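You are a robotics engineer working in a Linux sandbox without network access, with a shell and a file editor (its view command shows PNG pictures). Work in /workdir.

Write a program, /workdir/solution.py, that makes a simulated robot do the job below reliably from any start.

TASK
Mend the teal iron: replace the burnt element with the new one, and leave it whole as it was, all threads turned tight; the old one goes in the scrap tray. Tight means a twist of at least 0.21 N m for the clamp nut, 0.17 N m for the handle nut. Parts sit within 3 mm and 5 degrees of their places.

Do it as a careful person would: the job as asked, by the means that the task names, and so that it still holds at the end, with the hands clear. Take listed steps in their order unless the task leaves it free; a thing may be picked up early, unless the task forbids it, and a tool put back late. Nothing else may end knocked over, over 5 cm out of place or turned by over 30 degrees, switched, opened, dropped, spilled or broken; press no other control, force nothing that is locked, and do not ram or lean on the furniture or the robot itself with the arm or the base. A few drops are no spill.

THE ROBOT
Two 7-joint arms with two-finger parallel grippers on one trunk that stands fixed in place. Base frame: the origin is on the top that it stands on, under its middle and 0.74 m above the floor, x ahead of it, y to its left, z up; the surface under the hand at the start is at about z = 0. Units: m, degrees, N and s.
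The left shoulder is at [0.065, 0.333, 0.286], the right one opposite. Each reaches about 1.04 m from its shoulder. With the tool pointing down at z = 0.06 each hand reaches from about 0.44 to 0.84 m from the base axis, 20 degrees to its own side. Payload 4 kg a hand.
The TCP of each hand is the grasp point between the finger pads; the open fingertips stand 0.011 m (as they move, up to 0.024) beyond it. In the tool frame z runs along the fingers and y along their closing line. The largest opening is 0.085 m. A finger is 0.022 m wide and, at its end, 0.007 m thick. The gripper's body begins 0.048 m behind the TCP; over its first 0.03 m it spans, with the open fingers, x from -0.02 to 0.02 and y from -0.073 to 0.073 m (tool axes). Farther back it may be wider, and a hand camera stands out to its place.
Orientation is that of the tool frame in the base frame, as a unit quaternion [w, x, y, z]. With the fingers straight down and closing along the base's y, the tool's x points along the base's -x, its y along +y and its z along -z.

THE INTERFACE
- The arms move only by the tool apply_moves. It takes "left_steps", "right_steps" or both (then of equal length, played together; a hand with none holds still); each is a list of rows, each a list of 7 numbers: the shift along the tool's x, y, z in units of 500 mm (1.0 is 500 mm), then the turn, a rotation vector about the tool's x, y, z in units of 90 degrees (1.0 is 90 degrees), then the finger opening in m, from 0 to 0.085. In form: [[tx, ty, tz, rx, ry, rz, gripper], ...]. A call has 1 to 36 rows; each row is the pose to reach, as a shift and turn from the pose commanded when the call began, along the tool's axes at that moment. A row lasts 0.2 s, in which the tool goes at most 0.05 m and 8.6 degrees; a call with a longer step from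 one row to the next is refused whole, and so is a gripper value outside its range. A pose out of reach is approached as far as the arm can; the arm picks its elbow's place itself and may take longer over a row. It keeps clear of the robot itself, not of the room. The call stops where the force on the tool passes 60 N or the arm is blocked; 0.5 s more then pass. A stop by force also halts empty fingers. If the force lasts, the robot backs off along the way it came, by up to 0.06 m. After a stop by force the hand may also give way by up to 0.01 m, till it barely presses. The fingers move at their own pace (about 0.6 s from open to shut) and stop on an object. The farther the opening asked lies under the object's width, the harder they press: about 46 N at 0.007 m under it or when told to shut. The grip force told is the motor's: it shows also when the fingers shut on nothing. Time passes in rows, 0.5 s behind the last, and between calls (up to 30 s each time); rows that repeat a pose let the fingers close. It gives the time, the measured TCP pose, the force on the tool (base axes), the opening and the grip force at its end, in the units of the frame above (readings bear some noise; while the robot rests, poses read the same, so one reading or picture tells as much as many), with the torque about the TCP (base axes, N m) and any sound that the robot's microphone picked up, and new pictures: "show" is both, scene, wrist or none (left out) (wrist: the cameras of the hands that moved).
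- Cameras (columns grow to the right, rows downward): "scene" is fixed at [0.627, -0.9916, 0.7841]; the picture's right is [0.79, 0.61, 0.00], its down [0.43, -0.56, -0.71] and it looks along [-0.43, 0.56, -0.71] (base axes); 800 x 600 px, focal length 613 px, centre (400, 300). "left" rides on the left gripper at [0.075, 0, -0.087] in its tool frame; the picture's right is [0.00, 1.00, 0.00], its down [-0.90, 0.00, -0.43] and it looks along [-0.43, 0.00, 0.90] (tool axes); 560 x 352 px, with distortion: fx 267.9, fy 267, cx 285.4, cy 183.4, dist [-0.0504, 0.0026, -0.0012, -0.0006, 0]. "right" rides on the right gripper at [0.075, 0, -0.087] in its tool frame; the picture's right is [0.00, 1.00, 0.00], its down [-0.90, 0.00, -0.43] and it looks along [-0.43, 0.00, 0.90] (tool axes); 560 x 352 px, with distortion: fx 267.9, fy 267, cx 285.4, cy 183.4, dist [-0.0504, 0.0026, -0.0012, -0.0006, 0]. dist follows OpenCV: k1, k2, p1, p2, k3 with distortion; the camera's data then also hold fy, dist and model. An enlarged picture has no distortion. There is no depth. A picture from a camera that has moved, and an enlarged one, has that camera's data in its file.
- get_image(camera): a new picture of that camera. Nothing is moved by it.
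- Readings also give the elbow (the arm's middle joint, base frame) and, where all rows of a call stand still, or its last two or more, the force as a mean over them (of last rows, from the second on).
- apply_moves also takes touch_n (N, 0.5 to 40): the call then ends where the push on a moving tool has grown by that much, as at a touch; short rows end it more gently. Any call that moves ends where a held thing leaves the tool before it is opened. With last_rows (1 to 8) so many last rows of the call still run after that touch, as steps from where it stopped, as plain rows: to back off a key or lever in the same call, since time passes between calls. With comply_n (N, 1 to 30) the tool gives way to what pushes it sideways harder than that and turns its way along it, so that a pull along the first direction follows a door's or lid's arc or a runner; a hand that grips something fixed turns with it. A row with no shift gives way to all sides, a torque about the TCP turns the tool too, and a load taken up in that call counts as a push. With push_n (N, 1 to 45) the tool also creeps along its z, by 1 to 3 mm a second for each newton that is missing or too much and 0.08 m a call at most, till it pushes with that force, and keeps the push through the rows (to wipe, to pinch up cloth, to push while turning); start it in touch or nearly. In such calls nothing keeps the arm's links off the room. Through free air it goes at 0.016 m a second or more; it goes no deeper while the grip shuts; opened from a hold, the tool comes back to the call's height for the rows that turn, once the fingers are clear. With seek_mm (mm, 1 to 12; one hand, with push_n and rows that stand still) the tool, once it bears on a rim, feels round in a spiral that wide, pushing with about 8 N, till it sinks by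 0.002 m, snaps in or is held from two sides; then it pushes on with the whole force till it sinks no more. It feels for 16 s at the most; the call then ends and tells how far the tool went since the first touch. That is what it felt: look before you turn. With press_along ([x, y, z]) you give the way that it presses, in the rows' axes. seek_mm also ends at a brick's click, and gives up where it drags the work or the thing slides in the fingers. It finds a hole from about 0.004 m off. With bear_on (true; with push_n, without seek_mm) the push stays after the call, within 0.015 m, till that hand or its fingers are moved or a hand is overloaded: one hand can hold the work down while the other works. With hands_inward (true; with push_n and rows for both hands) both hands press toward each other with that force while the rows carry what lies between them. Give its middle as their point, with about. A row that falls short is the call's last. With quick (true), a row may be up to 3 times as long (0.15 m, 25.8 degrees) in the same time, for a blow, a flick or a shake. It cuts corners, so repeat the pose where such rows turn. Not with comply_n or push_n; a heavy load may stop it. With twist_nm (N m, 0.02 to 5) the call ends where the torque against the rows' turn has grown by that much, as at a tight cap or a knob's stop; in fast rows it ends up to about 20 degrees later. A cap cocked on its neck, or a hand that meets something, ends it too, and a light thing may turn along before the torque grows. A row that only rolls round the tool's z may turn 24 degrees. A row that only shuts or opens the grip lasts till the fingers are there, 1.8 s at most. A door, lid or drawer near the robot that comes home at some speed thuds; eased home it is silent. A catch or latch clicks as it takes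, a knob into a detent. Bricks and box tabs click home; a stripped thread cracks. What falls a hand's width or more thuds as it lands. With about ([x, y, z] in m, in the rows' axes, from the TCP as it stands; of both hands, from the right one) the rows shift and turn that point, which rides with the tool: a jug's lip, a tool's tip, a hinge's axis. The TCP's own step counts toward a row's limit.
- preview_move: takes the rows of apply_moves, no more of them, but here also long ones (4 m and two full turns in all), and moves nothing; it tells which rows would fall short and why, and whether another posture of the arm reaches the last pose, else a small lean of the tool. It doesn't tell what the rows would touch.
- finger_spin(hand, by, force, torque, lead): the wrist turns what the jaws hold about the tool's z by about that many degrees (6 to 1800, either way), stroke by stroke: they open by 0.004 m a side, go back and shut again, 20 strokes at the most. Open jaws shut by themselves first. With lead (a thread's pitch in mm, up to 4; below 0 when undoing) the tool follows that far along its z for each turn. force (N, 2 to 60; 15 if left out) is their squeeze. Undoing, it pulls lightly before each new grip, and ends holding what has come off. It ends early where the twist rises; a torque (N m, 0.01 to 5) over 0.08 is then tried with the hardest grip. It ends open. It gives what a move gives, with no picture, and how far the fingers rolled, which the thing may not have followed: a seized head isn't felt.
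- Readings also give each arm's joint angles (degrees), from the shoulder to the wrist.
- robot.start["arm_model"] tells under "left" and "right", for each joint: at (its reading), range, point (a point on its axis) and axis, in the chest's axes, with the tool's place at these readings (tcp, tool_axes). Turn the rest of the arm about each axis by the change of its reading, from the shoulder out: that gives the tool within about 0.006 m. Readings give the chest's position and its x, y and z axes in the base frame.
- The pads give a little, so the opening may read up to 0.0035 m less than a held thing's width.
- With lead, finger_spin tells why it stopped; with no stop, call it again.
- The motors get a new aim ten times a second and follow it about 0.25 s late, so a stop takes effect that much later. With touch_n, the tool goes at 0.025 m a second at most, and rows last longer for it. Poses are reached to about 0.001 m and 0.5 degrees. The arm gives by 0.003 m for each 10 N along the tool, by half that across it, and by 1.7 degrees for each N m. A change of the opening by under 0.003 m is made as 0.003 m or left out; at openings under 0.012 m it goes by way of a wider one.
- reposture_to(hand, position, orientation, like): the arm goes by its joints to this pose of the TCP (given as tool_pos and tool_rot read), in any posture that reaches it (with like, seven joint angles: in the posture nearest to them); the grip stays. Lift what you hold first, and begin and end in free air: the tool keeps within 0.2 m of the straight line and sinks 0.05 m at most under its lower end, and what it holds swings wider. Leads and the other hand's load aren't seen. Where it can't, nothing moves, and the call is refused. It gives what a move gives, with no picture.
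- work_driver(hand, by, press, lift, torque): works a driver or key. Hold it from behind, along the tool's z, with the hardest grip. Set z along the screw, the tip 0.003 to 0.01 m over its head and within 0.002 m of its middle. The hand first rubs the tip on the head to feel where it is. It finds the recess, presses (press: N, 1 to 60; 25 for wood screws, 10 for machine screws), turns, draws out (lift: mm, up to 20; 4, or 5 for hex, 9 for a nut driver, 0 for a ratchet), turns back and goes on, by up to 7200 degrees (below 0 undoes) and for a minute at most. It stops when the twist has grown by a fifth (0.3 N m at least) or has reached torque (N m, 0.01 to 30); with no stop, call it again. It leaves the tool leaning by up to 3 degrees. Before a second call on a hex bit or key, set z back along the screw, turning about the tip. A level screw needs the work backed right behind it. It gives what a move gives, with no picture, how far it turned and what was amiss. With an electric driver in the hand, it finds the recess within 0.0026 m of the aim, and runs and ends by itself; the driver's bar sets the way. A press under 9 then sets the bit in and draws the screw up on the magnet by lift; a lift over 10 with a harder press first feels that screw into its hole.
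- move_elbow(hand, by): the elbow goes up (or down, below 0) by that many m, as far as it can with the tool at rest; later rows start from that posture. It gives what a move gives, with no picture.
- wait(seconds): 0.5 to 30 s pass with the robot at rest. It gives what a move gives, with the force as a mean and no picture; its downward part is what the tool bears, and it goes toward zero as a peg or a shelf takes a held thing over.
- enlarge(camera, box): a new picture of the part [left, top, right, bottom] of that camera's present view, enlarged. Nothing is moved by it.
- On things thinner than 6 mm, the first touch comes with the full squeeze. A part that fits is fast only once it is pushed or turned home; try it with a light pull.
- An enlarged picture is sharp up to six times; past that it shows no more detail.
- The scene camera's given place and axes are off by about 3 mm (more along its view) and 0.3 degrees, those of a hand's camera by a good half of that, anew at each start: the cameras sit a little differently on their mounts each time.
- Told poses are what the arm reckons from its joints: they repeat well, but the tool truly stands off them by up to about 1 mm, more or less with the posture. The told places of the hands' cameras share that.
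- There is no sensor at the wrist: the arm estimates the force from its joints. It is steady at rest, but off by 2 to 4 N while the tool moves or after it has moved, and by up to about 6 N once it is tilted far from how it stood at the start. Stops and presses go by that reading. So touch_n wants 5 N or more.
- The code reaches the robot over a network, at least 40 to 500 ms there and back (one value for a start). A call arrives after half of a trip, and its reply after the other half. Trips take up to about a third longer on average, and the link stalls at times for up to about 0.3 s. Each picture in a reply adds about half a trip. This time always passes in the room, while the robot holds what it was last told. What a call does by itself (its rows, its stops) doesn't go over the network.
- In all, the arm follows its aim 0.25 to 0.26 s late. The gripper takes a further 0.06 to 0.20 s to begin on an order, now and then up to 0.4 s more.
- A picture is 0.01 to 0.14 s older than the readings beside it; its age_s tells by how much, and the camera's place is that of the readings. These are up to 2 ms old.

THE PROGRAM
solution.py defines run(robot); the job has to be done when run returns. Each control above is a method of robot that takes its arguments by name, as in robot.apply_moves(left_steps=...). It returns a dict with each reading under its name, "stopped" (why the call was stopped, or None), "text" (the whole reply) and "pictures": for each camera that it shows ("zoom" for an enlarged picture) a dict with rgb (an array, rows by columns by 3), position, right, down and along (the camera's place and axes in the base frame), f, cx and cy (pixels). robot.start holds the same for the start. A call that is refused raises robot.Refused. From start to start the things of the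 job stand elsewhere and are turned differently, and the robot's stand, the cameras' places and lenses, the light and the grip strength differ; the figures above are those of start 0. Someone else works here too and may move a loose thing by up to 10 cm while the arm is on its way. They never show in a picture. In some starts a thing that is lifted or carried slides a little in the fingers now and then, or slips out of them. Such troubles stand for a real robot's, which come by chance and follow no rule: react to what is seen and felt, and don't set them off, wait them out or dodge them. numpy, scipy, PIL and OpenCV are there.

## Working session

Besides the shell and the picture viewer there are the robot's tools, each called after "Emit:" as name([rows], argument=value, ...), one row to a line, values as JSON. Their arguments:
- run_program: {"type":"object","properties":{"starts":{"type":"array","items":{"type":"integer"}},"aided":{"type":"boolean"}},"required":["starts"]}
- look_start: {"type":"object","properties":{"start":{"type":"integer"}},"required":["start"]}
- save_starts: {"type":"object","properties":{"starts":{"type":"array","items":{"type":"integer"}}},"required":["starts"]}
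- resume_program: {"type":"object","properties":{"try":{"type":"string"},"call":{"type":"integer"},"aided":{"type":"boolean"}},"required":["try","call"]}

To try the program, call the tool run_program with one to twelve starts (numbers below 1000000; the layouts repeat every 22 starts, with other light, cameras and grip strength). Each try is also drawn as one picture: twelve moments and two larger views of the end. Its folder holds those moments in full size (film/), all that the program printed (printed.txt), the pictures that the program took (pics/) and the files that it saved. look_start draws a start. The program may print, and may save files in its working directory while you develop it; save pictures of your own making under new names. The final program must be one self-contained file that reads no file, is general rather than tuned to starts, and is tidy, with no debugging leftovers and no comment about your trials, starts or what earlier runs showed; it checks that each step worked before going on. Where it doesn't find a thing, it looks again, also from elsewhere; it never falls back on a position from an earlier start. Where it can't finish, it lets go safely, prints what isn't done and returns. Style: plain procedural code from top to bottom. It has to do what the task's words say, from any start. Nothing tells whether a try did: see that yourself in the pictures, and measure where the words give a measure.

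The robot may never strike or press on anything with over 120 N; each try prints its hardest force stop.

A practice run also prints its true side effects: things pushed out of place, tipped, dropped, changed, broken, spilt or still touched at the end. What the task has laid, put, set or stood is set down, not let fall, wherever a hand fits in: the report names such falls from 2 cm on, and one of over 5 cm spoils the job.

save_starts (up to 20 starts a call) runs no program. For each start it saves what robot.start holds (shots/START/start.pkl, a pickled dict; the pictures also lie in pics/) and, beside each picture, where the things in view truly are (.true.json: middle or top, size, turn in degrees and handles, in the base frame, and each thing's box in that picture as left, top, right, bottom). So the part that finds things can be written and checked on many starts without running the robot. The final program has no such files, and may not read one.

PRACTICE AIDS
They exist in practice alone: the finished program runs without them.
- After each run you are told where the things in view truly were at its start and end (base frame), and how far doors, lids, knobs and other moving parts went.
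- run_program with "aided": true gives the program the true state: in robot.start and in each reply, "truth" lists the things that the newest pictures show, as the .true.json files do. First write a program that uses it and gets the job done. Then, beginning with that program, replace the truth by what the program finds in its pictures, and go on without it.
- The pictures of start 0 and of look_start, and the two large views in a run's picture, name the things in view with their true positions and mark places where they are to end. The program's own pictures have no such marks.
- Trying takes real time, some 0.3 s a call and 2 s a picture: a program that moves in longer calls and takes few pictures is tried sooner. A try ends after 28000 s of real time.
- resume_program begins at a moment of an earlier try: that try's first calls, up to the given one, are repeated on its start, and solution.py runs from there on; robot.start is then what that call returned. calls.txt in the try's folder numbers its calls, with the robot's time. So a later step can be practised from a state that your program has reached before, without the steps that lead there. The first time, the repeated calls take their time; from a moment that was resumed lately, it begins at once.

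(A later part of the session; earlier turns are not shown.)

```bash
cd /workdir; cat src/c_plan.py
```

```text
# ---------------------------------------------------------------- planning

def joints(hand):
    return np.radians(NOW[hand + '_joint angles'])


def arm_balls(hand, q):
    """The arm from the upper arm to the gripper as balls: their middles for many postures, and their radii."""
    T, points, _ = forward(hand, q)
    shoulder, elbow, wrist = points[:, 1], points[:, 3], points[:, 5]
    middles = np.r_[np.linspace(shoulder, elbow, 9)[3:], np.linspace(elbow, wrist, 8)[1:],
                    np.linspace(wrist, T[:, :3, 3] - 0.135 * T[:, :3, 2], 6)[1:]]
    return middles.transpose(1, 0, 2), np.r_[[0.049] * 5, 0.068, [0.043] * 6, 0.056, [0.04] * 5]


def column(hand):
    return np.linspace(ARM[hand]['points'][0, :3] * [1, 1, 0], ARM[hand]['shoulder'], 15)


def obstacles(hand, but=(), other=None):
    """What a hand has to keep off, as points with a radius each; other: the other arm's posture and opening."""
    far = OTHER[hand]
    q, opening = other or (ARM[far]['rest'], WIDE)
    middles, radii = arm_balls(far, q[None])
    boxes = hand_boxes(opening)
    gripper = np.r_[corners(boxes).reshape(-1, 3), boxes.mean(1)]
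    groups = [(middles[0], radii + np.r_[[0.02] * 15, 0.017, 0.012, 0.006]), (moved(forward(far, q[None])[0][0], gripper), 0.01),
              (column(far), 0.064), (column(hand), 0.064), (TRUNK, 0.015)]
    for name, T in PLACE.items():
        if name not in but:
            groups.append((moved(T, SKIN[name]), MARGIN.get(name, 0.001 if name in FITTED else 0.006)))
    return (np.concatenate([points for points, _ in groups]).astype(np.float32),
            np.concatenate([np.broadcast_to(radius, len(points)) for points, radius in groups]).astype(np.float32))


def boxes_clear(T, boxes, cloud):
    """For each pose T, whether the boxes that ride on it keep off the bench top and the obstacles."""
    low, high = boxes[:, 0], boxes[:, 1]
    middle, half = (low.min(0) + high.max(0)) / 2, (high.max(0) - low.min(0)) / 2
    points, radii = cloud
    clear = T[:, 2, 3] + np.minimum(T[:, None, 2, :3] * low, T[:, None, 2, :3] * high).sum(2).min(1) > 0.001
    centres = moved(T, middle[None])[:, 0].astype(np.float32)
    reach = np.linalg.norm(half) + radii
    near = (points ** 2).sum(1) - 2 * centres @ points.T + (centres ** 2).sum(1)[:, None] < reach ** 2
    for k in np.flatnonzero(clear):
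        local, radius = (points[near[k]] - T[k, :3, 3]) @ T[k, :3, :3], radii[near[k]]
        close = (np.abs(local - middle) < half + radius[:, None]).all(1)
        outside = np.maximum(np.maximum(low - local[close, None], local[close, None] - high), 0)
        clear[k] = ((outside ** 2).sum(2).min(1) > radius[close] ** 2).all()
    return clear


def arm_clear(hand, q, cloud, spare=0.):
    middles, sizes = arm_balls(hand, q)
    sizes = sizes + spare * (np.arange(len(sizes)) < 14)
    points, radii = cloud
    high = points[:, 2] + radii > (middles[..., 2] - sizes).min()
    gaps = np.linalg.norm(middles[:, :, None].astype(np.float32) - points[high], axis=-1) - radii[high]
    return (gaps > sizes[:, None]).all() and (middles[..., 2] > sizes).all()


def divided(paths, step=0.02, turn=12):
    """Paths of key poses, all cut into the same short steps."""
    pieces = [paths[:, :1]]
    for a, b in zip(paths.transpose(1, 0, 2), paths.transpose(1, 0, 2)[1:]):
        count = max(np.linalg.norm((b - a)[:, :3], axis=1).max() / step, np.abs(b - a)[:, 3:].max() / turn)
        pieces.append(np.linspace(a, b, int(count) + 2, axis=1)[:, 1:])
    return np.concatenate(pieces, 1)


def first_clear(hand, paths, opening, cloud, start=None, also=None):
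    """The number of the first path that the arm can follow without touching, and its first and last posture."""
    paths = np.asarray(paths, float)
    if not len(paths):
        return None
    boxes, backward = hand_boxes(opening), NOW['backward'] and start is None
    swings = np.array([0, -25, 25, -50, 50]) + 25 * NOW['jitter'] if start is None else [0]
    hopeful = np.flatnonzero(within_reach(hand, matrices(paths)).all(1))[:600]
    for batch in np.array_split(hopeful, [8, 40, 120, 240, 360, 480]):
        if not len(batch):
            break
        T = matrices(divided(paths[batch])[:, ::-1 if backward else 1])
        q = postures(hand, T[:, 0], swings) if start is None else np.tile(start, (len(T), 1))
        sound, track = np.ones(len(q), bool), []
        for goals in np.repeat(T, len(swings), axis=0).transpose(1, 0, 2, 3):
            q, miss = inverse(hand, goals, q, 2)
            sound &= (miss < 0.004) & within_limits(hand, q)
            track.append(q)
        tracks = np.stack(track, 1).reshape(len(T), len(swings), -1, 7)
        for number, poses, ways, fine in zip(batch, T, tracks, sound.reshape(len(T), -1)):
            if fine.any() and (also is None or also(number)) and boxes_clear(poses, boxes, cloud).all():
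                for way in sorted(ways[fine], key=lambda way: np.abs(way[:, 2]).max()):
                    if arm_clear(hand, way[::2], cloud) and (start is not None or arm_clear(hand, way[[0, -1]], cloud, 0.012)):
                        return (number, *way[[-1, 0] if backward else [0, -1]])
    return None


def joint_line_clear(hand, a, b, cloud):
    """Whether the arm can go straight in its joints from a to b."""
    q = np.linspace(a, b, int(np.abs(b - a).max() / 0.06) + 4)[1:-1]
    T, points, _ = forward(hand, q)
    upper_arm = np.linspace(points[:, 1], points[:, 3], 6, axis=1)
    T[:, 2, 3] -= 0.015 * np.sin(np.linspace(0, np.pi, len(T))) ** 2
    return (arm_clear(hand, q[::2], cloud) and np.linalg.norm(upper_arm - moved(T, np.array([[0, 0, -0.05]])), axis=2).min() > 0.13
            and boxes_clear(T, hand_boxes(ARM[hand]['opening']), cloud).all())


def eased(hand, cloud):
    """The obstacles with no wider margins than the arm has from them now."""
    points, radii = cloud
    middles, sizes = arm_balls(hand, joints(hand)[None])
    low, high = hand_boxes(ARM[hand]['opening']).transpose(1, 0, 2)
    local = moved(np.linalg.inv(forward(hand, joints(hand)[None])[0][0]), points)[:, None]
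    gaps = np.c_[np.linalg.norm(points[:, None] - middles, axis=2) - sizes,
                 np.linalg.norm(np.maximum(np.maximum(low - local, local - high), 0), axis=2)].min(1)
    return points[gaps > 0.003], np.minimum(radii, gaps - 0.003)[gaps > 0.003].astype(np.float32)


def plan_travel(hand, goal, cloud):
    """Postures that lead through free air to the goal: two trees of them are grown till they meet."""
    start = joints(hand)
    if joint_line_clear(hand, start, goal, cloud):
        return [goal]
    trees = [[[start]], [[goal]]]
    for count in range(1500):
        mine, theirs = trees[count % 2], trees[1 - count % 2]
        branch = mine[RANDOM.integers(len(mine))]
        q = branch[-1] + RANDOM.uniform(0.1, 0.5) * RANDOM.normal([0, -0.5, 0, -0.2, 0, 0, 0], [0.6, 0.3, 0.6, 0.4, 0.7, 0.5, 0.9])
        if within_limits(hand, q) and joint_line_clear(hand, branch[-1], q, cloud):
            mine.append(branch + [q])
            nearest = min(theirs, key=lambda way: np.abs(way[-1] - q).sum())
            if joint_line_clear(hand, q, nearest[-1], cloud):
                way = (mine[-1] + nearest[::-1])[::1 if count % 2 == 0 else -1]
                for k in range(len(way) - 2, 0, -1):
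                    if joint_line_clear(hand, way[k - 1], way[k + 1], cloud):
                        del way[k]
                return way[1:]
    raise Trouble('no free way for the %s arm' % hand)


def rest_posture(hand):
    """A posture with the hand high up, away from the iron, the wall and the other arm's way to the iron."""
    bearings = np.radians(np.arange(-80, 50, 10))
    q = np.zeros((len(bearings), 7)) + np.radians([0, 0, 0, 55, 0, 100, 0])
    q[:, 0] = ARM[hand]['side'] * bearings
    tools = forward(hand, q)[0][:, :3, 3]
    local = moved(np.linalg.inv(PLACE['jig']), tools)
    way = np.linspace(ARM[OTHER[hand]]['shoulder'], PLACE['jig'][:3, 3] + [0.15, 0, 0], 20)
    room = np.minimum(np.hypot(0.8 * local[:, 0], local[:, 1]), 1.6 * cKDTree(way[:, :2]).query(tools[:, :2])[0])
    return q[np.argmax(np.minimum(room, 0.6) - 5 * np.maximum(local[:, 1] - 0.22, 0))]


def by_reach(point):
    """The hands, with the one first that reaches a point best."""
    return sorted(HANDS, key=lambda hand: abs(np.linalg.norm((point - ARM[hand]['shoulder'])[:2]) - 0.47))


def grips(name, by_studs=False):
    """The ways to grip a part, and what each costs; no finger fits between an element's block and the stud."""
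    if name == 'handle' and not upright(PLACE[name]):
        ways = list(itertools.product((STUD, -STUD), (90, 270), np.array([60, 66, 73, 90, 120, 135, 150]) + 6 * abs(NOW['jitter'])))
        return np.array([pinching(*way) for way in ways]), np.zeros(len(ways))
    if name in ROUND:
        ways = itertools.product(np.arange(0, 360, 30) + 30 * NOW['jitter'], (0, 6, -6, 14, -14, 24, -24), [0])
    elif 'element' in name:
        leans = np.array([12, 18, 24, 30, 37, 44, 52, 0, -13, -26]) + 6 * NOW['jitter']
        ways = [(spin, way * lean, 0) for spin, way in ((0, 1), (180, -1)) for lean in leans]
        ways += [] if by_studs else itertools.product((90, 270), (0, 14, -14, 28, -28, 42), [0])
    else:
        tilt = 1.5 if name == 'handle' else 3
        ways = itertools.product((0, 180), np.array([0, 5, -5, 12, -12, 20, -20, 30, -30]) + 6 * NOW['jitter'], (0, tilt, -tilt))
    ways = list(ways)
    return (np.array([gripping(name, *way) for way in ways]),
            np.array([abs(lean) / 8 + 0.3 * (lean < 0) + 2.5 * (tilt != 0) + 5 * ('element' in name and spin % 180 != 0)
                      for spin, lean, tilt in ways]))


def persistently(plan, *args):
    """What a planner gives; where it finds nothing, it tries the grips and postures that lie in between."""
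    for NOW['jitter'], NOW['backward'] in ((0, False), (0, True), (0.5, False), (-0.25, True), (0.25, False)):
        route = plan(*args)
        if route:
            break
    NOW['jitter'], NOW['backward'] = 0, False
    return route


def seat(name):
    """Where a part comes to rest on the iron: a nut does so on top of its thread."""
    return PLACE['sole'] @ SEAT[name] @ pose(z=TURNS * PITCH.get(name, 0))


def upright(T):
    return T[2, 2] > 0.85


def over_iron(name, T):
    return np.linalg.norm((T - seat(name))[:2, 3]) < 0.008 and T[2, 3] > 0.01 and upright(T)


def at_home(name):
    """Whether a part is on the iron and all the way down."""
    if name in ROUND:
        return name in FITTED and PLACE[name][2, 3] < seat(name)[2, 3] + 0.006
    return name in FITTED and apart(PLACE[name], seat(name)) < 0.005


def in_tray(name, T):
    return (np.abs(moved(np.linalg.inv(PLACE['tray']) @ T, SKIN[name])).max(0) < [0.104, 0.054, 0.03]).all()


def can_grip(hand, name, T, cloud):
    """Whether the hand can come down to each of the poses T, with its fingers open for that part."""
    fine = within_reach(hand, T) & within_reach(hand, matrices(hovering(numbers(T))))
    for height in (0, 0.03, 0.06):
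        fine[fine] = boxes_clear(pose(z=height) @ T[fine], hand_boxes(GRIP[name][3]), cloud)
    return fine


def plan_carry(hand, name, goals, helper=None, hold=None):
    """A clear route that takes a part up, across and down to one of the goals; given a hold, from where it is held.

    The route's key poses are: above the part, at it, lifted, half way, over the goal, at it, and above it."""
    cloud, told = obstacles(hand, [name]), ARM[hand]['told']
    if hold is None:
        start = PLACE[name]
        holds, costs = grips(name, name in FITTED or over_iron(name, goals[0]))
        fine = can_grip(hand, name, start @ holds, obstacles(hand, [name], helper))
        holds, costs = holds[fine], costs[fine] + np.abs(wrapped(numbers(start @ holds[fine])[:, 3] - told[3])) / 150
        if name == 'knob' and name in FITTED:
            # A stretched arm has little strength left to pull with, so its wrist should lean toward the shoulder.
            wrists = (start @ holds @ pose(z=-WRIST))[:, :2, 3]
            costs += 45 * np.maximum(np.linalg.norm(wrists - ARM[hand]['shoulder'][:2], axis=1) - 0.52, 0)
    else:
        start, holds, costs = matrices(told) @ np.linalg.inv(hold), hold[None], np.zeros(1)
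    if name in PITCH or name == 'knob' and not over_iron(name, goals[0]):
        goals = [pose(*goal[:3, 3], numbers(start)[3] + spin) for goal in goals for spin in (0, 45, -45, 90, -90, 150, -150)]
    goals = np.array(goals)
    grip_of, goal_of = np.nonzero(can_grip(hand, name, (goals @ holds[:, None]).reshape(-1, 4, 4), cloud).reshape(-1, len(goals)))
    if not len(grip_of):
        return None
    top = SPINDLE_TOP if name in ('knob', 'clamp nut') else STUD_TOP
    lowest = np.array([max(top + 0.014 if over_iron(name, T) else T[2, 3] + 0.035 for T in (start, goal)) for goal in goals])
    pair, long_way, extra, bulge = np.array(list(itertools.product(
        range(len(grip_of)), (0, 1), (0.012, 0, 0.06, 0.12), (0, 0.04, -0.04, 0.1, -0.1)))).T
    grip_of, goal_of = grip_of[pair.astype(int)], goal_of[pair.astype(int)]
    a = numbers(start @ holds[grip_of], told)
    b = numbers(goals[goal_of] @ holds[grip_of], a)
    b[:, 3] -= long_way * np.copysign(360, b[:, 3] - a[:, 3])
    lifted = raised(a, lowest[goal_of] + extra - start[2, 3])
    over = raised(b, lowest[goal_of] + extra - goals[goal_of, 2, 3])
    aside = (b - a)[:, [1, 0]] * [-1, 1]
    half_way = (lifted + over) / 2
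    half_way[:, :2] += bulge[:, None] * aside / (np.linalg.norm(aside, axis=1)[:, None] + 1e-6)
    paths = np.stack([hovering(a), a, lifted, half_way, over, b, hovering(b)], 1)
    turn = np.abs(b[:, 3] - a[:, 3])
    costs = costs[grip_of] + turn / 70 + 30 * np.abs(extra - 0.012) + 15 * np.abs(bulge)
    order = [k for k in np.argsort(costs) if turn[k] < 275]
    body = np.array([[[*outline.min(0), bottom], [*outline.max(0), top]] for outline, bottom, top in SOLIDS[name]])

    def part_clear(number):
        T = matrices(divided(paths[order[number], None, 2:5])[0]) @ np.linalg.inv(holds[grip_of[order[number]]])
        on_bench = moved(np.linalg.inv(PLACE['jig']), T[:, :3, 3])[:, 1].min() > BENCH_EDGE
        return on_bench and boxes_clear(T, body + [[-0.004], [0.004]], cloud).all()

    if hold is None:
        found = first_clear(hand, paths[order], GRIP[name][3], cloud, also=part_clear)
    else:
        found = first_clear(hand, paths[order, 1:], GRIP[name][3], cloud, joints(hand), part_clear)
    if not found:
        return None
    k = order[found[0]]
    return dict(hand=hand, posture=found[1], last=found[2], keys=paths[k], hold=holds[grip_of[k]],
                goal=goals[goal_of[k]], cost=costs[k])


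def plan_move(name, goals):
    """The better hand's route that brings a part to one of the goals."""
    routes = []
    for handicap, hand in enumerate(by_reach(PLACE['sole'][:3, 3])):
        if not routes or routes[0]['cost'] > 2:
            route = plan_carry(hand, name, goals)
            if route:
                routes.append(dict(route, cost=route['cost'] + handicap))
    return min(routes, key=lambda route: route['cost'], default=None)


def lying(name, roll):
    """The pose of a part that rests on the bench, rolled over that far."""
    return pose(z=-moved(pose(roll=roll), SKIN[name])[:, 2].min(), roll=roll)


def free_spots(name, yaw_step=30, roll=0):
    """Free places on the bench for a part, and what each costs."""
    taken = [moved(T, SKIN[other]) for other, T in [*PLACE.items(), *SPOT.items()] if other != name and T[2, 3] < 0.04]
    taken += [moved(PLACE['tray'], at_height(filling(SOLIDS['tray'][0][0], 0.015), 0)), TRUNK]
    taken += [at_height(filling(disc(0.056, *column(hand)[0, :2]), 0.015), 0) for hand in HANDS]
    taken.append(moved(PLACE['leaflet'], at_height(filling(slab(-0.21, 0.21, 0.2, v=0.11), 0.02), 0)))
    tree = cKDTree(np.concatenate(taken)[:, :2])
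    along, _, _, opening = GRIP[name]
    fingers = disc(opening / 2 + 0.004)[::4] if name in ROUND else slab(along - 0.011, along + 0.011, opening / 2)[::10]
    room = at_height(np.concatenate([spaced(outline, 0.015)[0] for outline, _, _ in SOLIDS[name]] + [fingers]), 0)
    if roll:
        room = moved(lying(name, roll), SKIN[name][::8])
    grid = np.array([(u, v, 0, yaw, 0, 0) for u in np.arange(-0.34, 0.34, 0.01) for v in np.arange(BENCH_EDGE + 0.03, 0.36, 0.01)
                     for yaw in range(0, 1 if name in ROUND else 360, yaw_step)])
    grid = grid[tree.query((PLACE['jig'] @ matrices(grid))[:, :2, 3])[0] > 0.02]
    spots = PLACE['jig'] @ matrices(grid)
    gap = tree.query(moved(spots, room)[..., :2], distance_upper_bound=0.04)[0].min(1)
    edge = moved(matrices(grid), room)[..., 1].min(1) - BENCH_EDGE
    posts = cKDTree([[0, 0]] + [column(hand)[0, :2] for hand in HANDS]).query(spots[:, :2, 3])[0]
    in_line = np.abs(grid[:, 1]) < 0.06
    cost = (np.hypot(grid[:, 0], grid[:, 1]) - 4 * np.minimum(gap, 0.03) - 2 * np.minimum(edge, 0.06)
            - 3 * np.minimum(posts, 0.13) + 0.06 * in_line + np.abs(wrapped(grid[:, 3])) / 1500)
    if WANTED and 'element' not in name:
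        cost += 0.3 * (cKDTree(WANTED).query(moved(spots, room)[..., :2], distance_upper_bound=0.02)[0].min(1) < 0.015)
    kept = np.zeros(len(spots), bool)
    if name in SPOT:
        kept = (np.abs(spots - SPOT[name]) * [0.05 * (name not in ROUND), 0, 0, 1]).max((1, 2)) < 0.005
    free = (gap > np.where(kept, 0.004, 0.009)) & (edge > -0.022)
    spots, cost = spots[free] @ lying(name, roll), (cost - kept)[free]
    if name == 'plate':
        on_hood = (SPOT if 'hood' in FITTED else PLACE)['hood'] @ pose(-0.008, z=SOLIDS['hood'][1][2])
        spots, cost = np.r_[spots, [on_hood]], np.r_[cost, -0.2]
    return spots, cost


def plan_parking(name, hands=None, helper=None, roll=0):
    """A route to a free spot for a part: to the one kept for it, if that is still free."""
    spots, cost = free_spots(name, roll=roll)
    for hand in hands or by_reach(PLACE[name][:3, 3]):
        holds, costs = grips(name)
        fine = can_grip(hand, name, PLACE[name] @ holds, obstacles(hand, [name], helper))
        T = spots[:, None] @ holds[fine]
        reached = within_reach(hand, T, 0.004) & within_reach(hand, pose(z=0.14) @ T, 0.004)
        total = cost + np.where(reached, costs[fine] / 10, np.inf).min(1, initial=np.inf)
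        routes = []
        for _ in range(40):
            if total.min(initial=np.inf) + 0.1 >= min((route['cost'] for route in routes), default=np.inf):
                break
            k = np.argmin(total)
            route = plan_carry(hand, name, [spots[k]], helper)
            if route:
                routes.append(dict(route, cost=cost[k] + route['cost'] / 10))
            else:
                total += 0.06 * (np.linalg.norm((spots - spots[k])[:, :2, 3], axis=1) < 0.06)
            total[np.abs((spots - spots[k]) * [0.04, 0.04, 0, 1]).max((1, 2)) < 0.025] = np.inf
        if routes:
            return min(routes, key=lambda route: route['cost'])
    return None


def without(names, plan, *args):
    """What a planner gives once those parts are off the iron."""
    away = {name: PLACE.pop(name) for name in names if name in FITTED}
    route = plan(*args)
    PLACE.update(away)
    return route


def plan_staging(name, goals):
    """A route to a spot from which a hand can bring a part to one of the goals, once the iron is open for it."""
    spots, cost = free_spots(name, 20)
    now, above = PLACE[name], list(SEAT)[:list(SEAT).index(name)]
    first, second = grips(name, name in FITTED)[0], grips(name, over_iron(name, goals[0]))[0]
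    clouds = {hand: obstacles(hand, [name]) for hand in HANDS}
    legs = [{hand: first[can_grip(hand, name, now @ first, clouds[hand])] for hand in HANDS},
            {hand: second[np.any([can_grip(hand, name, goal @ second, without(above, obstacles, hand, [name]))
                                  for goal in goals], 0)] for hand in HANDS}]
    for leg in legs:
        cost[~np.any([within_reach(hand, spots[:, None] @ leg[hand], 0.005).any(1) for hand in HANDS], 0)] = np.inf
    left, tries = [k for k in np.argsort(cost) if cost[k] < np.inf], 0
    while left and tries < 30:
        spot = spots[left[0]]
        left = [k for k in left if np.abs(spots[k] - spot).max() > 0.015]
        if all(any(can_grip(hand, name, spot @ leg[hand], clouds[hand]).any() for hand in HANDS) for leg in legs):
            tries += 1
            PLACE[name] = spot
            onward = without(above, plan_move, name, goals)
            PLACE[name] = now
            route = onward and plan_move(name, [spot])
            if route:
                return route
    return None


def tray_goals():
    return [PLACE['tray'] @ pose(z=TRAY_FLOOR, yaw=yaw) @ pose(-0.002) for yaw in (0, 180)]


def keep_spots():
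    """Share out the bench before anything is laid on it: room for the elements' ways, then the largest part first.

    Tell whether each part has a spot and the new element still has a way to the iron."""
    order, home = list(SEAT), [seat('new element')]
    SPOT.clear()
    WANTED.clear()
    for name, goals in (('burnt element', tray_goals()), ('new element', home)):
        route = without(order[:order.index(name)], plan_move, name, goals)
        if route:
            boxes = hand_boxes(GRIP[name][3])
            hand = moved(matrices(route['keys'][[1, 5]]), np.r_[corners(boxes).reshape(-1, 3), boxes.mean(1)]).reshape(-1, 3)
            WANTED.extend(hand[hand[:, 2] < 0.07, :2])
    for name in ('hood', 'plate', 'handle', 'knob', 'clamp nut', 'front nut', 'rear nut'):
        route = without(order[:order.index(name)], persistently, plan_parking, name)
        if not route:
            return False
        SPOT[name] = route['goal']
    now = dict(PLACE)
    PLACE.update(SPOT)
    route = without(['burnt element'], plan_move, 'new element', home)
    PLACE.update(now)
    return bool(route)


def round_nut(name, spins, lean):
    """The tool's poses as it grips a nut from those sides."""
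    turns = np.outer(spins, [0, 0, 0, 1, 0, 0])
    return numbers(pose(*PLACE[name][:3, 3]) @ matrices(turns) @ gripping(name, 0, lean), turns + [0, 0, 0, 0, 0, 180])


def plan_strokes(name, way):
    """The longest clear stroke for turning a nut that way (1 undoes)."""
    opening, best = GRIP[name][3], None
    for handicap, hand in enumerate(by_reach(PLACE[name][:3, 3])):
        cloud, options = obstacles(hand, [name]), []
        for lean in (0, 4, -4, 9, -9, 15, -15, 24, -24):
            spins = numbers(PLACE['sole'])[3] + way * np.arange(0, 360, 10) + 10 * NOW['jitter']
            T = matrices(round_nut(name, spins, lean))
            free = within_reach(hand, T) & boxes_clear(T, hand_boxes(opening), cloud)
            for first, count in itertools.product(range(36), (14, 12, 10, 8, 6, 4)):
                cost = 0.3 * handicap + 10 / count + abs(lean) / 30 + 0.2 * (lean != 0)
                if free[(first + np.arange(count + 1)) % 36].all() and (not best or cost < best['cost']):
                    options.append(dict(hand=hand, cost=cost, lean=lean, spins=spins[first] + way * np.linspace(0, 10 * count, 13)))
        options.sort(key=lambda option: option['cost'])
        paths = [round_nut(name, option['spins'], option['lean']) for option in options]
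        found = first_clear(hand, [[hovering(path[0]), *path] for path in paths], opening, cloud)
        if found:
            best = dict(options[found[0]], posture=found[1], keys=[hovering(paths[found[0]][0])])
    return best


def plan_knob():
    """A way for one hand to press on the hood, and a route for the other to take the knob meanwhile."""
    deck, plinth = SOLIDS['hood'][0][2], SOLIDS['hood'][1][2]
    for hand in sorted(HANDS, key=lambda hand: np.linalg.norm(ARM[hand]['shoulder'] - PLACE['knob'][:3, 3])):
        helper, alone = OTHER[hand], plan_parking('knob', [hand])
        if not alone:
            continue
        points, radii = obstacles(helper)
        pulling = inverse(hand, matrices([alone['keys'][1]]), alone['posture'][None], 10)[0]
        middles, sizes = arm_balls(hand, np.r_[[alone['posture']], pulling])
        cloud = np.r_[points, middles[0], middles[1]].astype(np.float32), np.r_[radii, sizes, sizes]
        for spots, opening in (([(0.038, 0, plinth), (-0.038, 0, plinth)], 0.024),
                               ([(u, v, plinth) for u in (0.034, -0.034) for v in (0.013, -0.013)], 0),
                               ([(u, v, deck) for u in (0.022, -0.022) for v in (0.034, -0.034)], 0)):
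            options = []
            for lean, (u, v, z), yaw in itertools.product((-45, 55, 45, 62, -36), spots, range(0, 360, 10)):
                if opening == 0 or yaw % 180 == 0:
                    tip = PLACE['hood'] @ pose(u, v, z + 0.004, yaw, -lean, 180)
                    touch = tip @ pose(0.011 * np.sign(lean), 0, -finger_end(opening))
                    options.append([numbers(touch @ pose(z=-0.09)), numbers(touch)])
            for _ in range(4):
                found = first_clear(helper, options, opening, cloud)
                if not found:
                    break
                keys, options = options[found[0]], options[found[0] + 1:]
                pressing = inverse(helper, matrices([keys[1]]), found[1][None], 10)[0][0]
                route = plan_parking('knob', [hand], (pressing, opening))
                if route and arm_clear(hand, route['posture'][None], obstacles(hand, other=(pressing, opening))):
                    return dict(route, helper=dict(hand=helper, keys=keys, opening=opening, posture=found[1]))
    return None


def plan_view(hand, point, distance, turn=0):
    """A pose and a posture from which a hand's camera looks down at a point."""
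    options = []
    for yaw, slant in itertools.product(range(0, 360, 30), (15, 0, 30, 42)):
        camera = pose(*point, yaw, slant, 180) @ pose(z=-distance)
        six = numbers(camera @ pose(pitch=25.5) @ pose(-0.075, 0, 0.087))
        options.append((abs(slant - 12) / 20 + abs(wrapped(yaw - ARM[hand]['told'][3] - turn)) / 120, [six]))
    options = [keys for _, keys in sorted(options, key=lambda option: option[0])]
    points, radii = obstacles(hand)
    found = first_clear(hand, options, WIDE, (points, radii + 0.015))
    return found and dict(hand=hand, keys=options[found[0]], posture=found[1])
```

```bash
cd /workdir; pkill -f offline.py; cat src/d_move.py src/f_job.py
```

```text
# ---------------------------------------------------------------- moving

def command(control, **arguments):
    """Call one of the robot's controls and keep its readings."""
    reply = getattr(NOW['robot'], control)(**arguments)
    NOW.update(reply)
    return reply


def tool(hand):
    T = np.eye(4)
    T[:3, :3], T[:3, 3] = Rotation.from_quat(np.roll(NOW[hand + '_tool_rot'], -1)).as_matrix(), NOW[hand + '_tool_pos']
    return T


def follow_hand(hand):
    PLACE[ARM[hand]['part']] = tool(hand) @ np.linalg.inv(ARM[hand]['hold'])


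def play(hand, keys, opening=None, **options):
    """Send the poses as rows; tell whether the touch, twist or push that the options ask for ended them."""
    arm = ARM[hand]
    openings = np.broadcast_to(arm['opening'] if opening is None else opening, len(keys))
    for first in range(0, len(keys), 36):
        batch, before = np.array(keys[first:first + 36]), arm['told']
        T = np.linalg.inv(matrices(before)) @ matrices(batch)
        rows = np.c_[T[:, :3, 3] / 0.5, Rotation.from_matrix(T[:, :3, :3]).as_rotvec(degrees=True) / 90,
                     openings[first:first + 36]]
        reply = command('apply_moves', **{hand + '_steps': rows.tolist()}, **options)
        short = 'out of reach' in reply['text']
        arm.update(told=batch[-1], opening=rows[-1, 6])
        if "row's line" in reply['text']:
            way = batch[-1] - before
            arm['told'] = before + way * ((NOW[hand + '_tool_pos'] - before[:3]) @ way[:3]) / (way[:3] @ way[:3] + 1e-12)
        elif reply['stopped'] or short or 'push_n' in options:
            arm['told'] = numbers(tool(hand), batch[len(batch) // 2])
        empty = NOW[hand + '_gripper_width'] < 0.008 or NOW[hand + '_grasp_force'] < 12
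        if arm['hold'] is not None and (empty or '(%s hand): the held thing left' % hand in reply['text']):
            follow_hand(hand)
            arm['hold'] = None
            raise Dropped('the %s has slipped out of the fingers' % arm['part'])
        if 'left the tool' in reply['text'] and not options:
            return glide(hand, keys[-1:], opening=openings[-1])
        if short or reply['stopped'] and not options:
            raise Trouble('the %s hand was stopped: %s' % (hand, reply['stopped'] or 'out of reach'))
        if reply['stopped']:
            return True
    return False


def glide(hand, keys, step=0.025, turn=7, opening=None, **options):
    return play(hand, divided(np.array([[ARM[hand]['told'], *keys]]), step, turn)[0, 1:], opening, **options)


def set_fingers(hand, opening):
    play(hand, [ARM[hand]['told']], opening)


def feel(hand, goal, step=0.02, force=6, near=0.):
    """Go toward a pose till the hand meets something, and give the way that is left.

    Farther off than near, a touch counts only if it is felt twice at the same place."""
    left = np.inf
    while glide(hand, [goal], step, touch_n=force):
        before, left = left, np.linalg.norm((goal - ARM[hand]['told'])[:3])
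        if left < near or before - left < 0.0015:
            return left
    return 0.


def push(hand, force, **options):
    """Press straight down with that force."""
    down = matrices(ARM[hand]['told'])[2, :3] * -1
    play(hand, [ARM[hand]['told']] * 5, push_n=force, press_along=down.tolist(), **options)


def swing(hand, goal, halvings=2):
    """Go straight in the joints to a posture; a long way goes in halves."""
    start, T = joints(hand), forward(hand, goal[None])[0][0]
    try:
        reply = command('reposture_to', hand=hand, position=T[:3, 3].tolist(), like=np.degrees(goal).tolist(),
                        orientation=np.roll(Rotation.from_matrix(T[:3, :3]).as_quat(), 1).tolist())
    except NOW['robot'].Refused as refusal:
        if not halvings:
            raise Trouble('the %s arm finds no way: %s' % (hand, refusal))
        swing(hand, (start + goal) / 2, halvings - 1)
        return swing(hand, goal, halvings - 1)
    ARM[hand]['told'] = numbers(tool(hand) if reply['stopped'] else T)
    if reply['stopped']:
        raise Trouble('the %s arm was stopped: %s' % (hand, reply['stopped']))


def rolled(hand, angle):
    """Turn the last joint alone, if the robot lets it; tell whether it did."""
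    try:
        swing(hand, np.r_[joints(hand)[:6], angle], 0)
    except Trouble:
        return False
    return True


def travel(hand, posture):
    """Go to a posture through free air, planning anew wherever the arm has left the planned way."""
    far, way = OTHER[hand], [posture] if np.abs(joints(hand) - posture).max() > 0.03 else []
    for _ in range(20):
        if not way:
            return
        cloud = eased(hand, obstacles(hand, other=(joints(far), ARM[far]['opening'])))
        if not joint_line_clear(hand, joints(hand), way[0], cloud):
            way = plan_travel(hand, posture, cloud)
        swing(hand, way.pop(0))
    raise Trouble('the %s arm does not get there' % hand)


def rest(hand):
    if np.abs(joints(hand) - ARM[hand]['rest']).max() > 0.2:
        travel(hand, ARM[hand]['rest'])


def begin(route, opening, alone=True):
    """Bring a hand to the first pose of its route, with the other one out of the way."""
    hand = route['hand']
    if alone:
        rest(OTHER[hand])
    travel(hand, route['posture'])
    ARM[hand]['told'] = numbers(matrices(ARM[hand]['told']), route['keys'][0])
    glide(hand, route['keys'][:1], opening=opening)

# ---------------------------------------------------------------- handling the parts

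def come_clear(hand):
    """Take the empty hand straight up; one that leans far is drawn back first."""
    told = ARM[hand]['told']
    if told[2] < 0.165:
        back = numbers(matrices(told) @ pose(z=-0.028 * (abs(told[4]) > 57)), told)
        glide(hand, [back, hovering(back)], 0.02)


def come_down(hand, goal):
    glide(hand, [raised(goal, ARM[hand]['told'][2] - goal[2])])
    if feel(hand, goal) > 0.001:
        raise Trouble('the %s hand met something on its way down' % hand)


def check_grip(name, hand):
    widths = (GRIP[name][2], 0.016) if 'element' in name else (GRIP[name][2],)
    if min(abs(NOW[hand + '_gripper_width'] - width) for width in widths) > 0.004:
        raise Trouble('the fingers did not close on the %s' % name)


def grasp(name, hand):
    set_fingers(hand, 0)
    check_grip(name, hand)


def release(name, hand):
    follow_hand(hand)
    ARM[hand]['hold'] = None
    set_fingers(hand, GRIP[name][3])


def approach(name, route, alone=True):
    """Look at a part from above and come down round it; tell whether it still lay where the route begins."""
    hand, keys, before = route['hand'], route['keys'], PLACE[name]
    begin(route, GRIP[name][3], alone)
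    if not sighted(name, hand):
        locate(name)
    if apart(before, PLACE[name]) > 0.005:
        return False
    grip = numbers(PLACE[name] @ route['hold'], keys[1])
    keys[:3] += grip - keys[1]
    come_down(hand, grip)
    return True


def take(name, route):
    grasp(name, route['hand'])
    ARM[route['hand']].update(hold=route['hold'], part=name)


def line_up(hand, goal):
    """Bring the held part to a pose exactly, as the arm falls a little short of what it is told."""
    for _ in range(4):
        follow_hand(hand)
        told, now = ARM[hand]['told'], PLACE[ARM[hand]['part']]
        if apart(now, goal) > 0.0003:
            glide(hand, [numbers(goal @ np.linalg.inv(now) @ matrices(told), told)] * 2, 0.01)


def lift(name, route):
    if feel(route['hand'], route['keys'][2], force=10) > 0.002:
        raise Stuck('the %s does not come up' % name)
    FITTED.discard(name)


def part_plate(route):
    """Take the plate off the burnt element, which clings to it unless the fingertips bear on it."""
    hand, keys = route['hand'], route['keys']
    feel(hand, raised(keys[1], -0.009), 0.002, 5, near=0.009)
    take('plate', route)
    lower = tool(hand)[2, 3] - keys[1][2]
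    keys[:] = raised(keys, lower)
    ARM[hand]['hold'] = route['hold'] = pose(z=lower) @ route['hold']
    glide(hand, [raised(keys[1], 0.022)])
    follow_hand(hand)
    if element_clings(hand):
        lay_down('plate', hand, keys[1])
        raise Trouble('the burnt element clings to the plate')
    lift('plate', route)


def lay_down(name, hand, goal):
    """Lower a part till it touches, and let go of it there."""
    left = feel(hand, raised(goal, 0.012)) or feel(hand, raised(goal, -0.008), 0.002, near=0.012)
    if not 0 < left < 0.02:
        raise Trouble('the %s found no rest where it should' % name)
    release(name, hand)


def slide_on(name, hand):
    """Lower a part along the studs or the spindle till it is home, and let go of it there."""
    home = seat(name)
    if name in ROUND:
        home[:3, :3] = pose(yaw=numbers(PLACE[name])[3])[:3, :3]
    tips = SPINDLE_TOP if name in ('knob', 'clamp nut') else STUD_TOP
    line_up(hand, pose(z=tips + 0.006 - home[2, 3]) @ home)
    for seek in (2, 4, 0):
        follow_hand(hand)
        feel(hand, raised(ARM[hand]['told'], home[2, 3] - PLACE[name][2, 3] - 0.005), 0.003, near=0.008)
        follow_hand(hand)
        slid = PLACE[name][2, 3] - home[2, 3] > 0.003 and check_hold(hand)
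        if PLACE[name][2, 3] - home[2, 3] < (0.0055 if name == 'knob' else 0.003):
            release(name, hand)
            PLACE[name] = home
            FITTED.add(name)
            return
        if slid or not seek:
            break
        push(hand, 8, seek_mm=seek)
    raise Trouble('the %s does not go home' % name)


def press_knob(hand):
    """Press the knob home with the shut fingers."""
    told = ARM[hand]['told']
    top = pose(*PLACE['knob'][:2, 3], SEAT['knob'][2, 3] + SOLIDS['knob'][0][2], *told[3:])
    goal = numbers(top @ pose(0.011 * np.clip(-told[4] / 5, -1, 1), z=-finger_end(0)), told)
    glide(hand, [raised(told, 0.028), raised(goal, 0.012)])
    set_fingers(hand, 0)
    for _ in range(3):
        feel(hand, raised(goal, -0.004), 0.002, near=0.01)
        before = tool(hand)[2, 3]
        push(hand, 45)
        home = 'snap' in NOW['text'] or 0.0012 < before - tool(hand)[2, 3] < 0.005 or before < goal[2] + 0.0005
        glide(hand, [raised(goal, 0.012)])
        if home:
            return set_fingers(hand, GRIP['knob'][3])
    raise Trouble('the knob does not snap home')


def deliver(name, route):
    """Carry a lifted part to the end of its route and leave it there."""
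    hand, keys, goal = route['hand'], route['keys'], route['goal']
    glide(hand, keys[3:5])
    slid = check_hold(hand)
    if in_tray(name, goal):
        before = PLACE['tray']
        if not sighted('tray', hand) or apart(before, PLACE['tray']) > 0.005:
            raise Trouble('the tray is not where it was')
    if over_iron(name, goal):
        if slid:
            raise Trouble('the %s has slid in the fingers' % name)
        slide_on(name, hand)
        if name == 'knob':
            press_knob(hand)
        return come_clear(hand)
    down = numbers(goal @ ARM[hand]['hold'], keys[5]) if slid else keys[5]
    glide(hand, [raised(down, keys[4][2] - down[2])])
    lay_down(name, hand, down)
    PLACE[name] = goal
    come_clear(hand)
    if not sighted(name, hand):
        locate(name)


def set_down(hand):
    """Lay what a hand holds on a free spot, or back on the iron if it has not left the studs."""
    name = ARM[hand]['part']
    check_hold(hand)
    if name not in FITTED:
        spots, cost = free_spots(name)
        routes = (plan_carry(hand, name, [spots[k]], hold=ARM[hand]['hold']) for k in np.argsort(cost)[:400:8])
        route = next(filter(None, routes), None)
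        if route and not feel(hand, route['keys'][2], force=10):
            glide(hand, route['keys'][3:5])
    follow_hand(hand)
    feel(hand, raised(ARM[hand]['told'], -0.01 - PLACE[name][2, 3]), 0.004)
    release(name, hand)


def free_hands():
    """After trouble: lay down what is still held, and take both hands up."""
    for hand in HANDS * 2:
        try:
            if ARM[hand]['hold'] is not None:
                set_down(hand)
            elif ARM[hand]['opening'] == 0:
                set_fingers(hand, min(WIDE, NOW[hand + '_gripper_width'] + 0.012))
            come_clear(hand)
        except Trouble as trouble:
            print(trouble)


def attempt(name, route):
    """One go at moving a part along its route; if that fails, find out where the part is."""
    hand = route['hand']
    try:
        if over_iron(name, route['goal']):
            begin(dict(route, posture=route['last'], keys=route['keys'][6:]), GRIP[name][3])
            if not sighted('sole', hand):
                raise Trouble('the studs are not where they were')
        if 'helper' in route:
            pull_knob(route)
        elif not approach(name, route):
            return
        elif name == 'plate' and at_home(name) and 'burnt element' in FITTED:
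            part_plate(route)
        else:
            take(name, route)
            lift(name, route)
        deliver(name, route)
    except Trouble as trouble:
        print(trouble)
        free_hands()
        if in_tray(name, route['goal']):
            locate('tray')
        locate(name)
        if isinstance(trouble, Stuck) and name in PITCH:
            undo(name, 2)


def plan_route(name, target):
    if not upright(PLACE[name]):
        routes = (persistently(plan_parking, name, None, None, roll) for roll in (0, 90, -90))
        return next(filter(None, routes), None)
    if target == 'bench':
        return persistently(plan_knob) if name == 'knob' and at_home(name) else persistently(plan_parking, name)
    goals = tray_goals() if target == 'tray' else [seat(name)]
    return persistently(plan_move, name, goals) or plan_staging(name, goals)


def arrived(name, target):
    if target == 'bench':
        return name not in FITTED and upright(PLACE[name]) and PLACE[name][2, 3] < (0.05 if name == 'plate' else 0.003)
    return in_tray(name, PLACE[name]) if target == 'tray' else at_home(name)


def bring(name, target):
    """Bring a part to the bench, the tray or the iron, however many goes that takes."""
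    for _ in range(15):
        if arrived(name, target):
            return
        route = plan_route(name, target)
        if not route:
            raise Trouble('no way to bring the %s to the %s' % (name, target))
        attempt(name, route)
    raise Trouble('the %s is not on the %s' % (name, target))


def pull_knob(route):
    """Pull the knob off its spindle while the other hand holds the iron down by its hood."""
    hand, helper = route['hand'], route['helper']
    far = helper['hand']
    begin(helper, helper['opening'])
    glide(far, helper['keys'][1:], 0.015)
    try:
        if not feel(far, raised(helper['keys'][1], -0.012), 0.002, near=0.012):
            raise Trouble('the %s hand did not find the hood' % far)
        push(far, 45, bear_on=True)
        if not approach('knob', route, alone=False):
            raise Trouble('the knob is not where it was')
        take('knob', route)
        for force in (36, 8):
            if not glide(hand, [raised(route['keys'][1], 0.035)], 0.002, touch_n=force):
                break
        lift('knob', route)
    finally:
        glide(far, helper['keys'][::-1], 0.015)
    rest(far)


# ---------------------------------------------------------------- threads

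def come_to_nut(name, way):
    """Plan the strokes for a nut, and grip it ready for the first."""
    strokes = persistently(plan_strokes, name, way)
    if not strokes:
        raise Trouble('no room to turn the %s' % name)
    hand = strokes['hand']
    begin(strokes, GRIP[name][3])
    if not sighted(name, hand):
        raise Trouble('the %s is not where it was' % name)
    come_down(hand, round_nut(name, strokes['spins'][:1], strokes['lean'])[0])
    grasp(name, hand)
    return strokes


def leave_nut(name, hand):
    set_fingers(hand, GRIP[name][3])
    come_clear(hand)


def regrip(name, strokes, step):
    """Let go of the nut, roll back at the same pace to where the strokes begin, and grip it again."""
    hand, lean, first = strokes['hand'], strokes['lean'], strokes['spins'][0]
    told = ARM[hand]['told']
    way_back = np.linspace(told[3], first, int(abs(told[3] - first) / step) + 2)
    back = list(round_nut(name, way_back, lean))
    play(hand, [told, *back, back[-1]], [GRIP[name][3]] * (len(back) + 1) + [0])
    check_grip(name, hand)


def stroke(name, strokes, press=0., **options):
    """Turn the gripped nut, following its thread; give the turns made and whether the twist ended them."""
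    hand, lean, (first, last) = strokes['hand'], strokes['lean'], strokes['spins'][[0, -1]]
    step = 8 if lean else 15.5 if options else 23.5
    spins = np.linspace(first, last, int(abs(last - first) / step) + 2)
    height = PLACE[name][2, 3] - SEAT[name][2, 3]
    rise = np.clip(height + PITCH[name] * (spins - first) / 360, 0, (TURNS + 0.3) * PITCH[name]) - height
    keys = round_nut(name, spins, lean) + np.outer(rise - press * (spins != first), [0, 0, 1, 0, 0, 0])
    stopped = play(hand, keys[1:], **options)
    at = int(np.argmin(np.abs(spins - ARM[hand]['told'][3])))
    PLACE[name] = pose(z=rise[at]) @ PLACE[name]
    regrip(name, strokes, step)
    return abs(spins[at] - first) / 360, stopped


def room_for_stroke(name, strokes):
    """Whether the arm, whose elbow wanders from stroke to stroke, can make one more."""
    hand = strokes['hand']
    path = round_nut(name, np.r_[strokes['spins'], strokes['spins'][-2::-1]], strokes['lean'])
    return (abs(joints(hand)[2]) < 1.2
            and first_clear(hand, [path], GRIP[name][3], obstacles(hand, [name]), joints(hand)) is not None)


def undo(name, turns):
    for _ in range(15):
        try:
            strokes, room = come_to_nut(name, 1), True
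            while turns > 0 and room:
                turns -= stroke(name, strokes)[0]
                room = room_for_stroke(name, strokes)
            leave_nut(name, strokes['hand'])
        except Trouble as trouble:
            print(trouble)
            free_hands()
        if turns <= 0:
            return
    raise Trouble('the %s cannot be undone' % name)


def tighten(name):
    """Run a nut down till three strokes in a row end at a twist well above the one asked for; tell whether it did."""
    turns, stops = 0, 0
    for _ in range(15):
        try:
            strokes, room = come_to_nut(name, -1), True
            while stops < 3 and turns < 2 * TURNS and room:
                made, stopped = stroke(name, strokes, 0.0008 * (turns < 1.2), twist_nm=0.3 if turns < TURNS + 2 else 0.25)
                turns, stops = turns + made, stops + 1 if stopped else 0
                room = room_for_stroke(name, strokes)
            leave_nut(name, strokes['hand'])
        except Trouble as trouble:
            print(trouble)
            free_hands()
        if stops >= 3 or turns >= 2 * TURNS:
            break
    return stops >= 3 and turns > TURNS - 1.5


def unscrew(name):
    undo(name, TURNS + 1)
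    bring(name, 'bench')


def screw_on(name):
    """Put a nut on and turn it tight; one that has not found its thread is taken off and put on anew."""
    for _ in range(3):
        bring(name, 'iron')
        if tighten(name):
            PLACE[name] = pose(*PLACE[name][:2, 3], SEAT[name][2, 3])
            return
        unscrew(name)
    raise Trouble('the %s does not run down its thread' % name)


# ---------------------------------------------------------------- the job

def make_room():
    """Keep a spot for each part, and first lay the new element elsewhere if it would not get to the iron else."""
    for _ in range(3):
        if keep_spots():
            return
        kept = dict(SPOT)
        SPOT.clear()
        route = plan_staging('new element', [seat('new element')])
        SPOT.update(kept)
        if not route or apart(route['goal'], PLACE['new element']) < 0.02:
            return
        attempt('new element', route)


def run(robot):
    NOW.update(robot.start, robot=robot, jitter=0, backward=False)
    for hand in HANDS:
        ARM[hand] = dict(read_arm(robot.start, hand), told=numbers(tool(hand)), opening=WIDE, hold=None, part=None,
                         mount=np.linalg.inv(tool(hand)) @ camera_pose(robot.start['pictures'][hand]), shift=np.zeros(3))
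    parts = list(SEAT)[:7]
    left = ['take the %s off' % name for name in parts] + ['scrap the burnt element']
    left += ['fit the %s' % name for name in ['new element'] + parts[::-1]]
    try:
        survey()
        make_room()
        for name in parts:
            if name in PITCH:
                unscrew(name)
            else:
                bring(name, 'bench')
            left.pop(0)
        bring('burnt element', 'tray')
        left.pop(0)
        for name in ['new element'] + parts[::-1]:
            if name in PITCH:
                screw_on(name)
            else:
                bring(name, 'iron')
            left.pop(0)
        for hand in HANDS:
            rest(hand)
        print('The iron is mended.')
    except (Trouble, robot.Refused) as trouble:
        print('Stopped, as %s. Not done: %s.' % (trouble, '; '.join(left)))
        free_hands()
```

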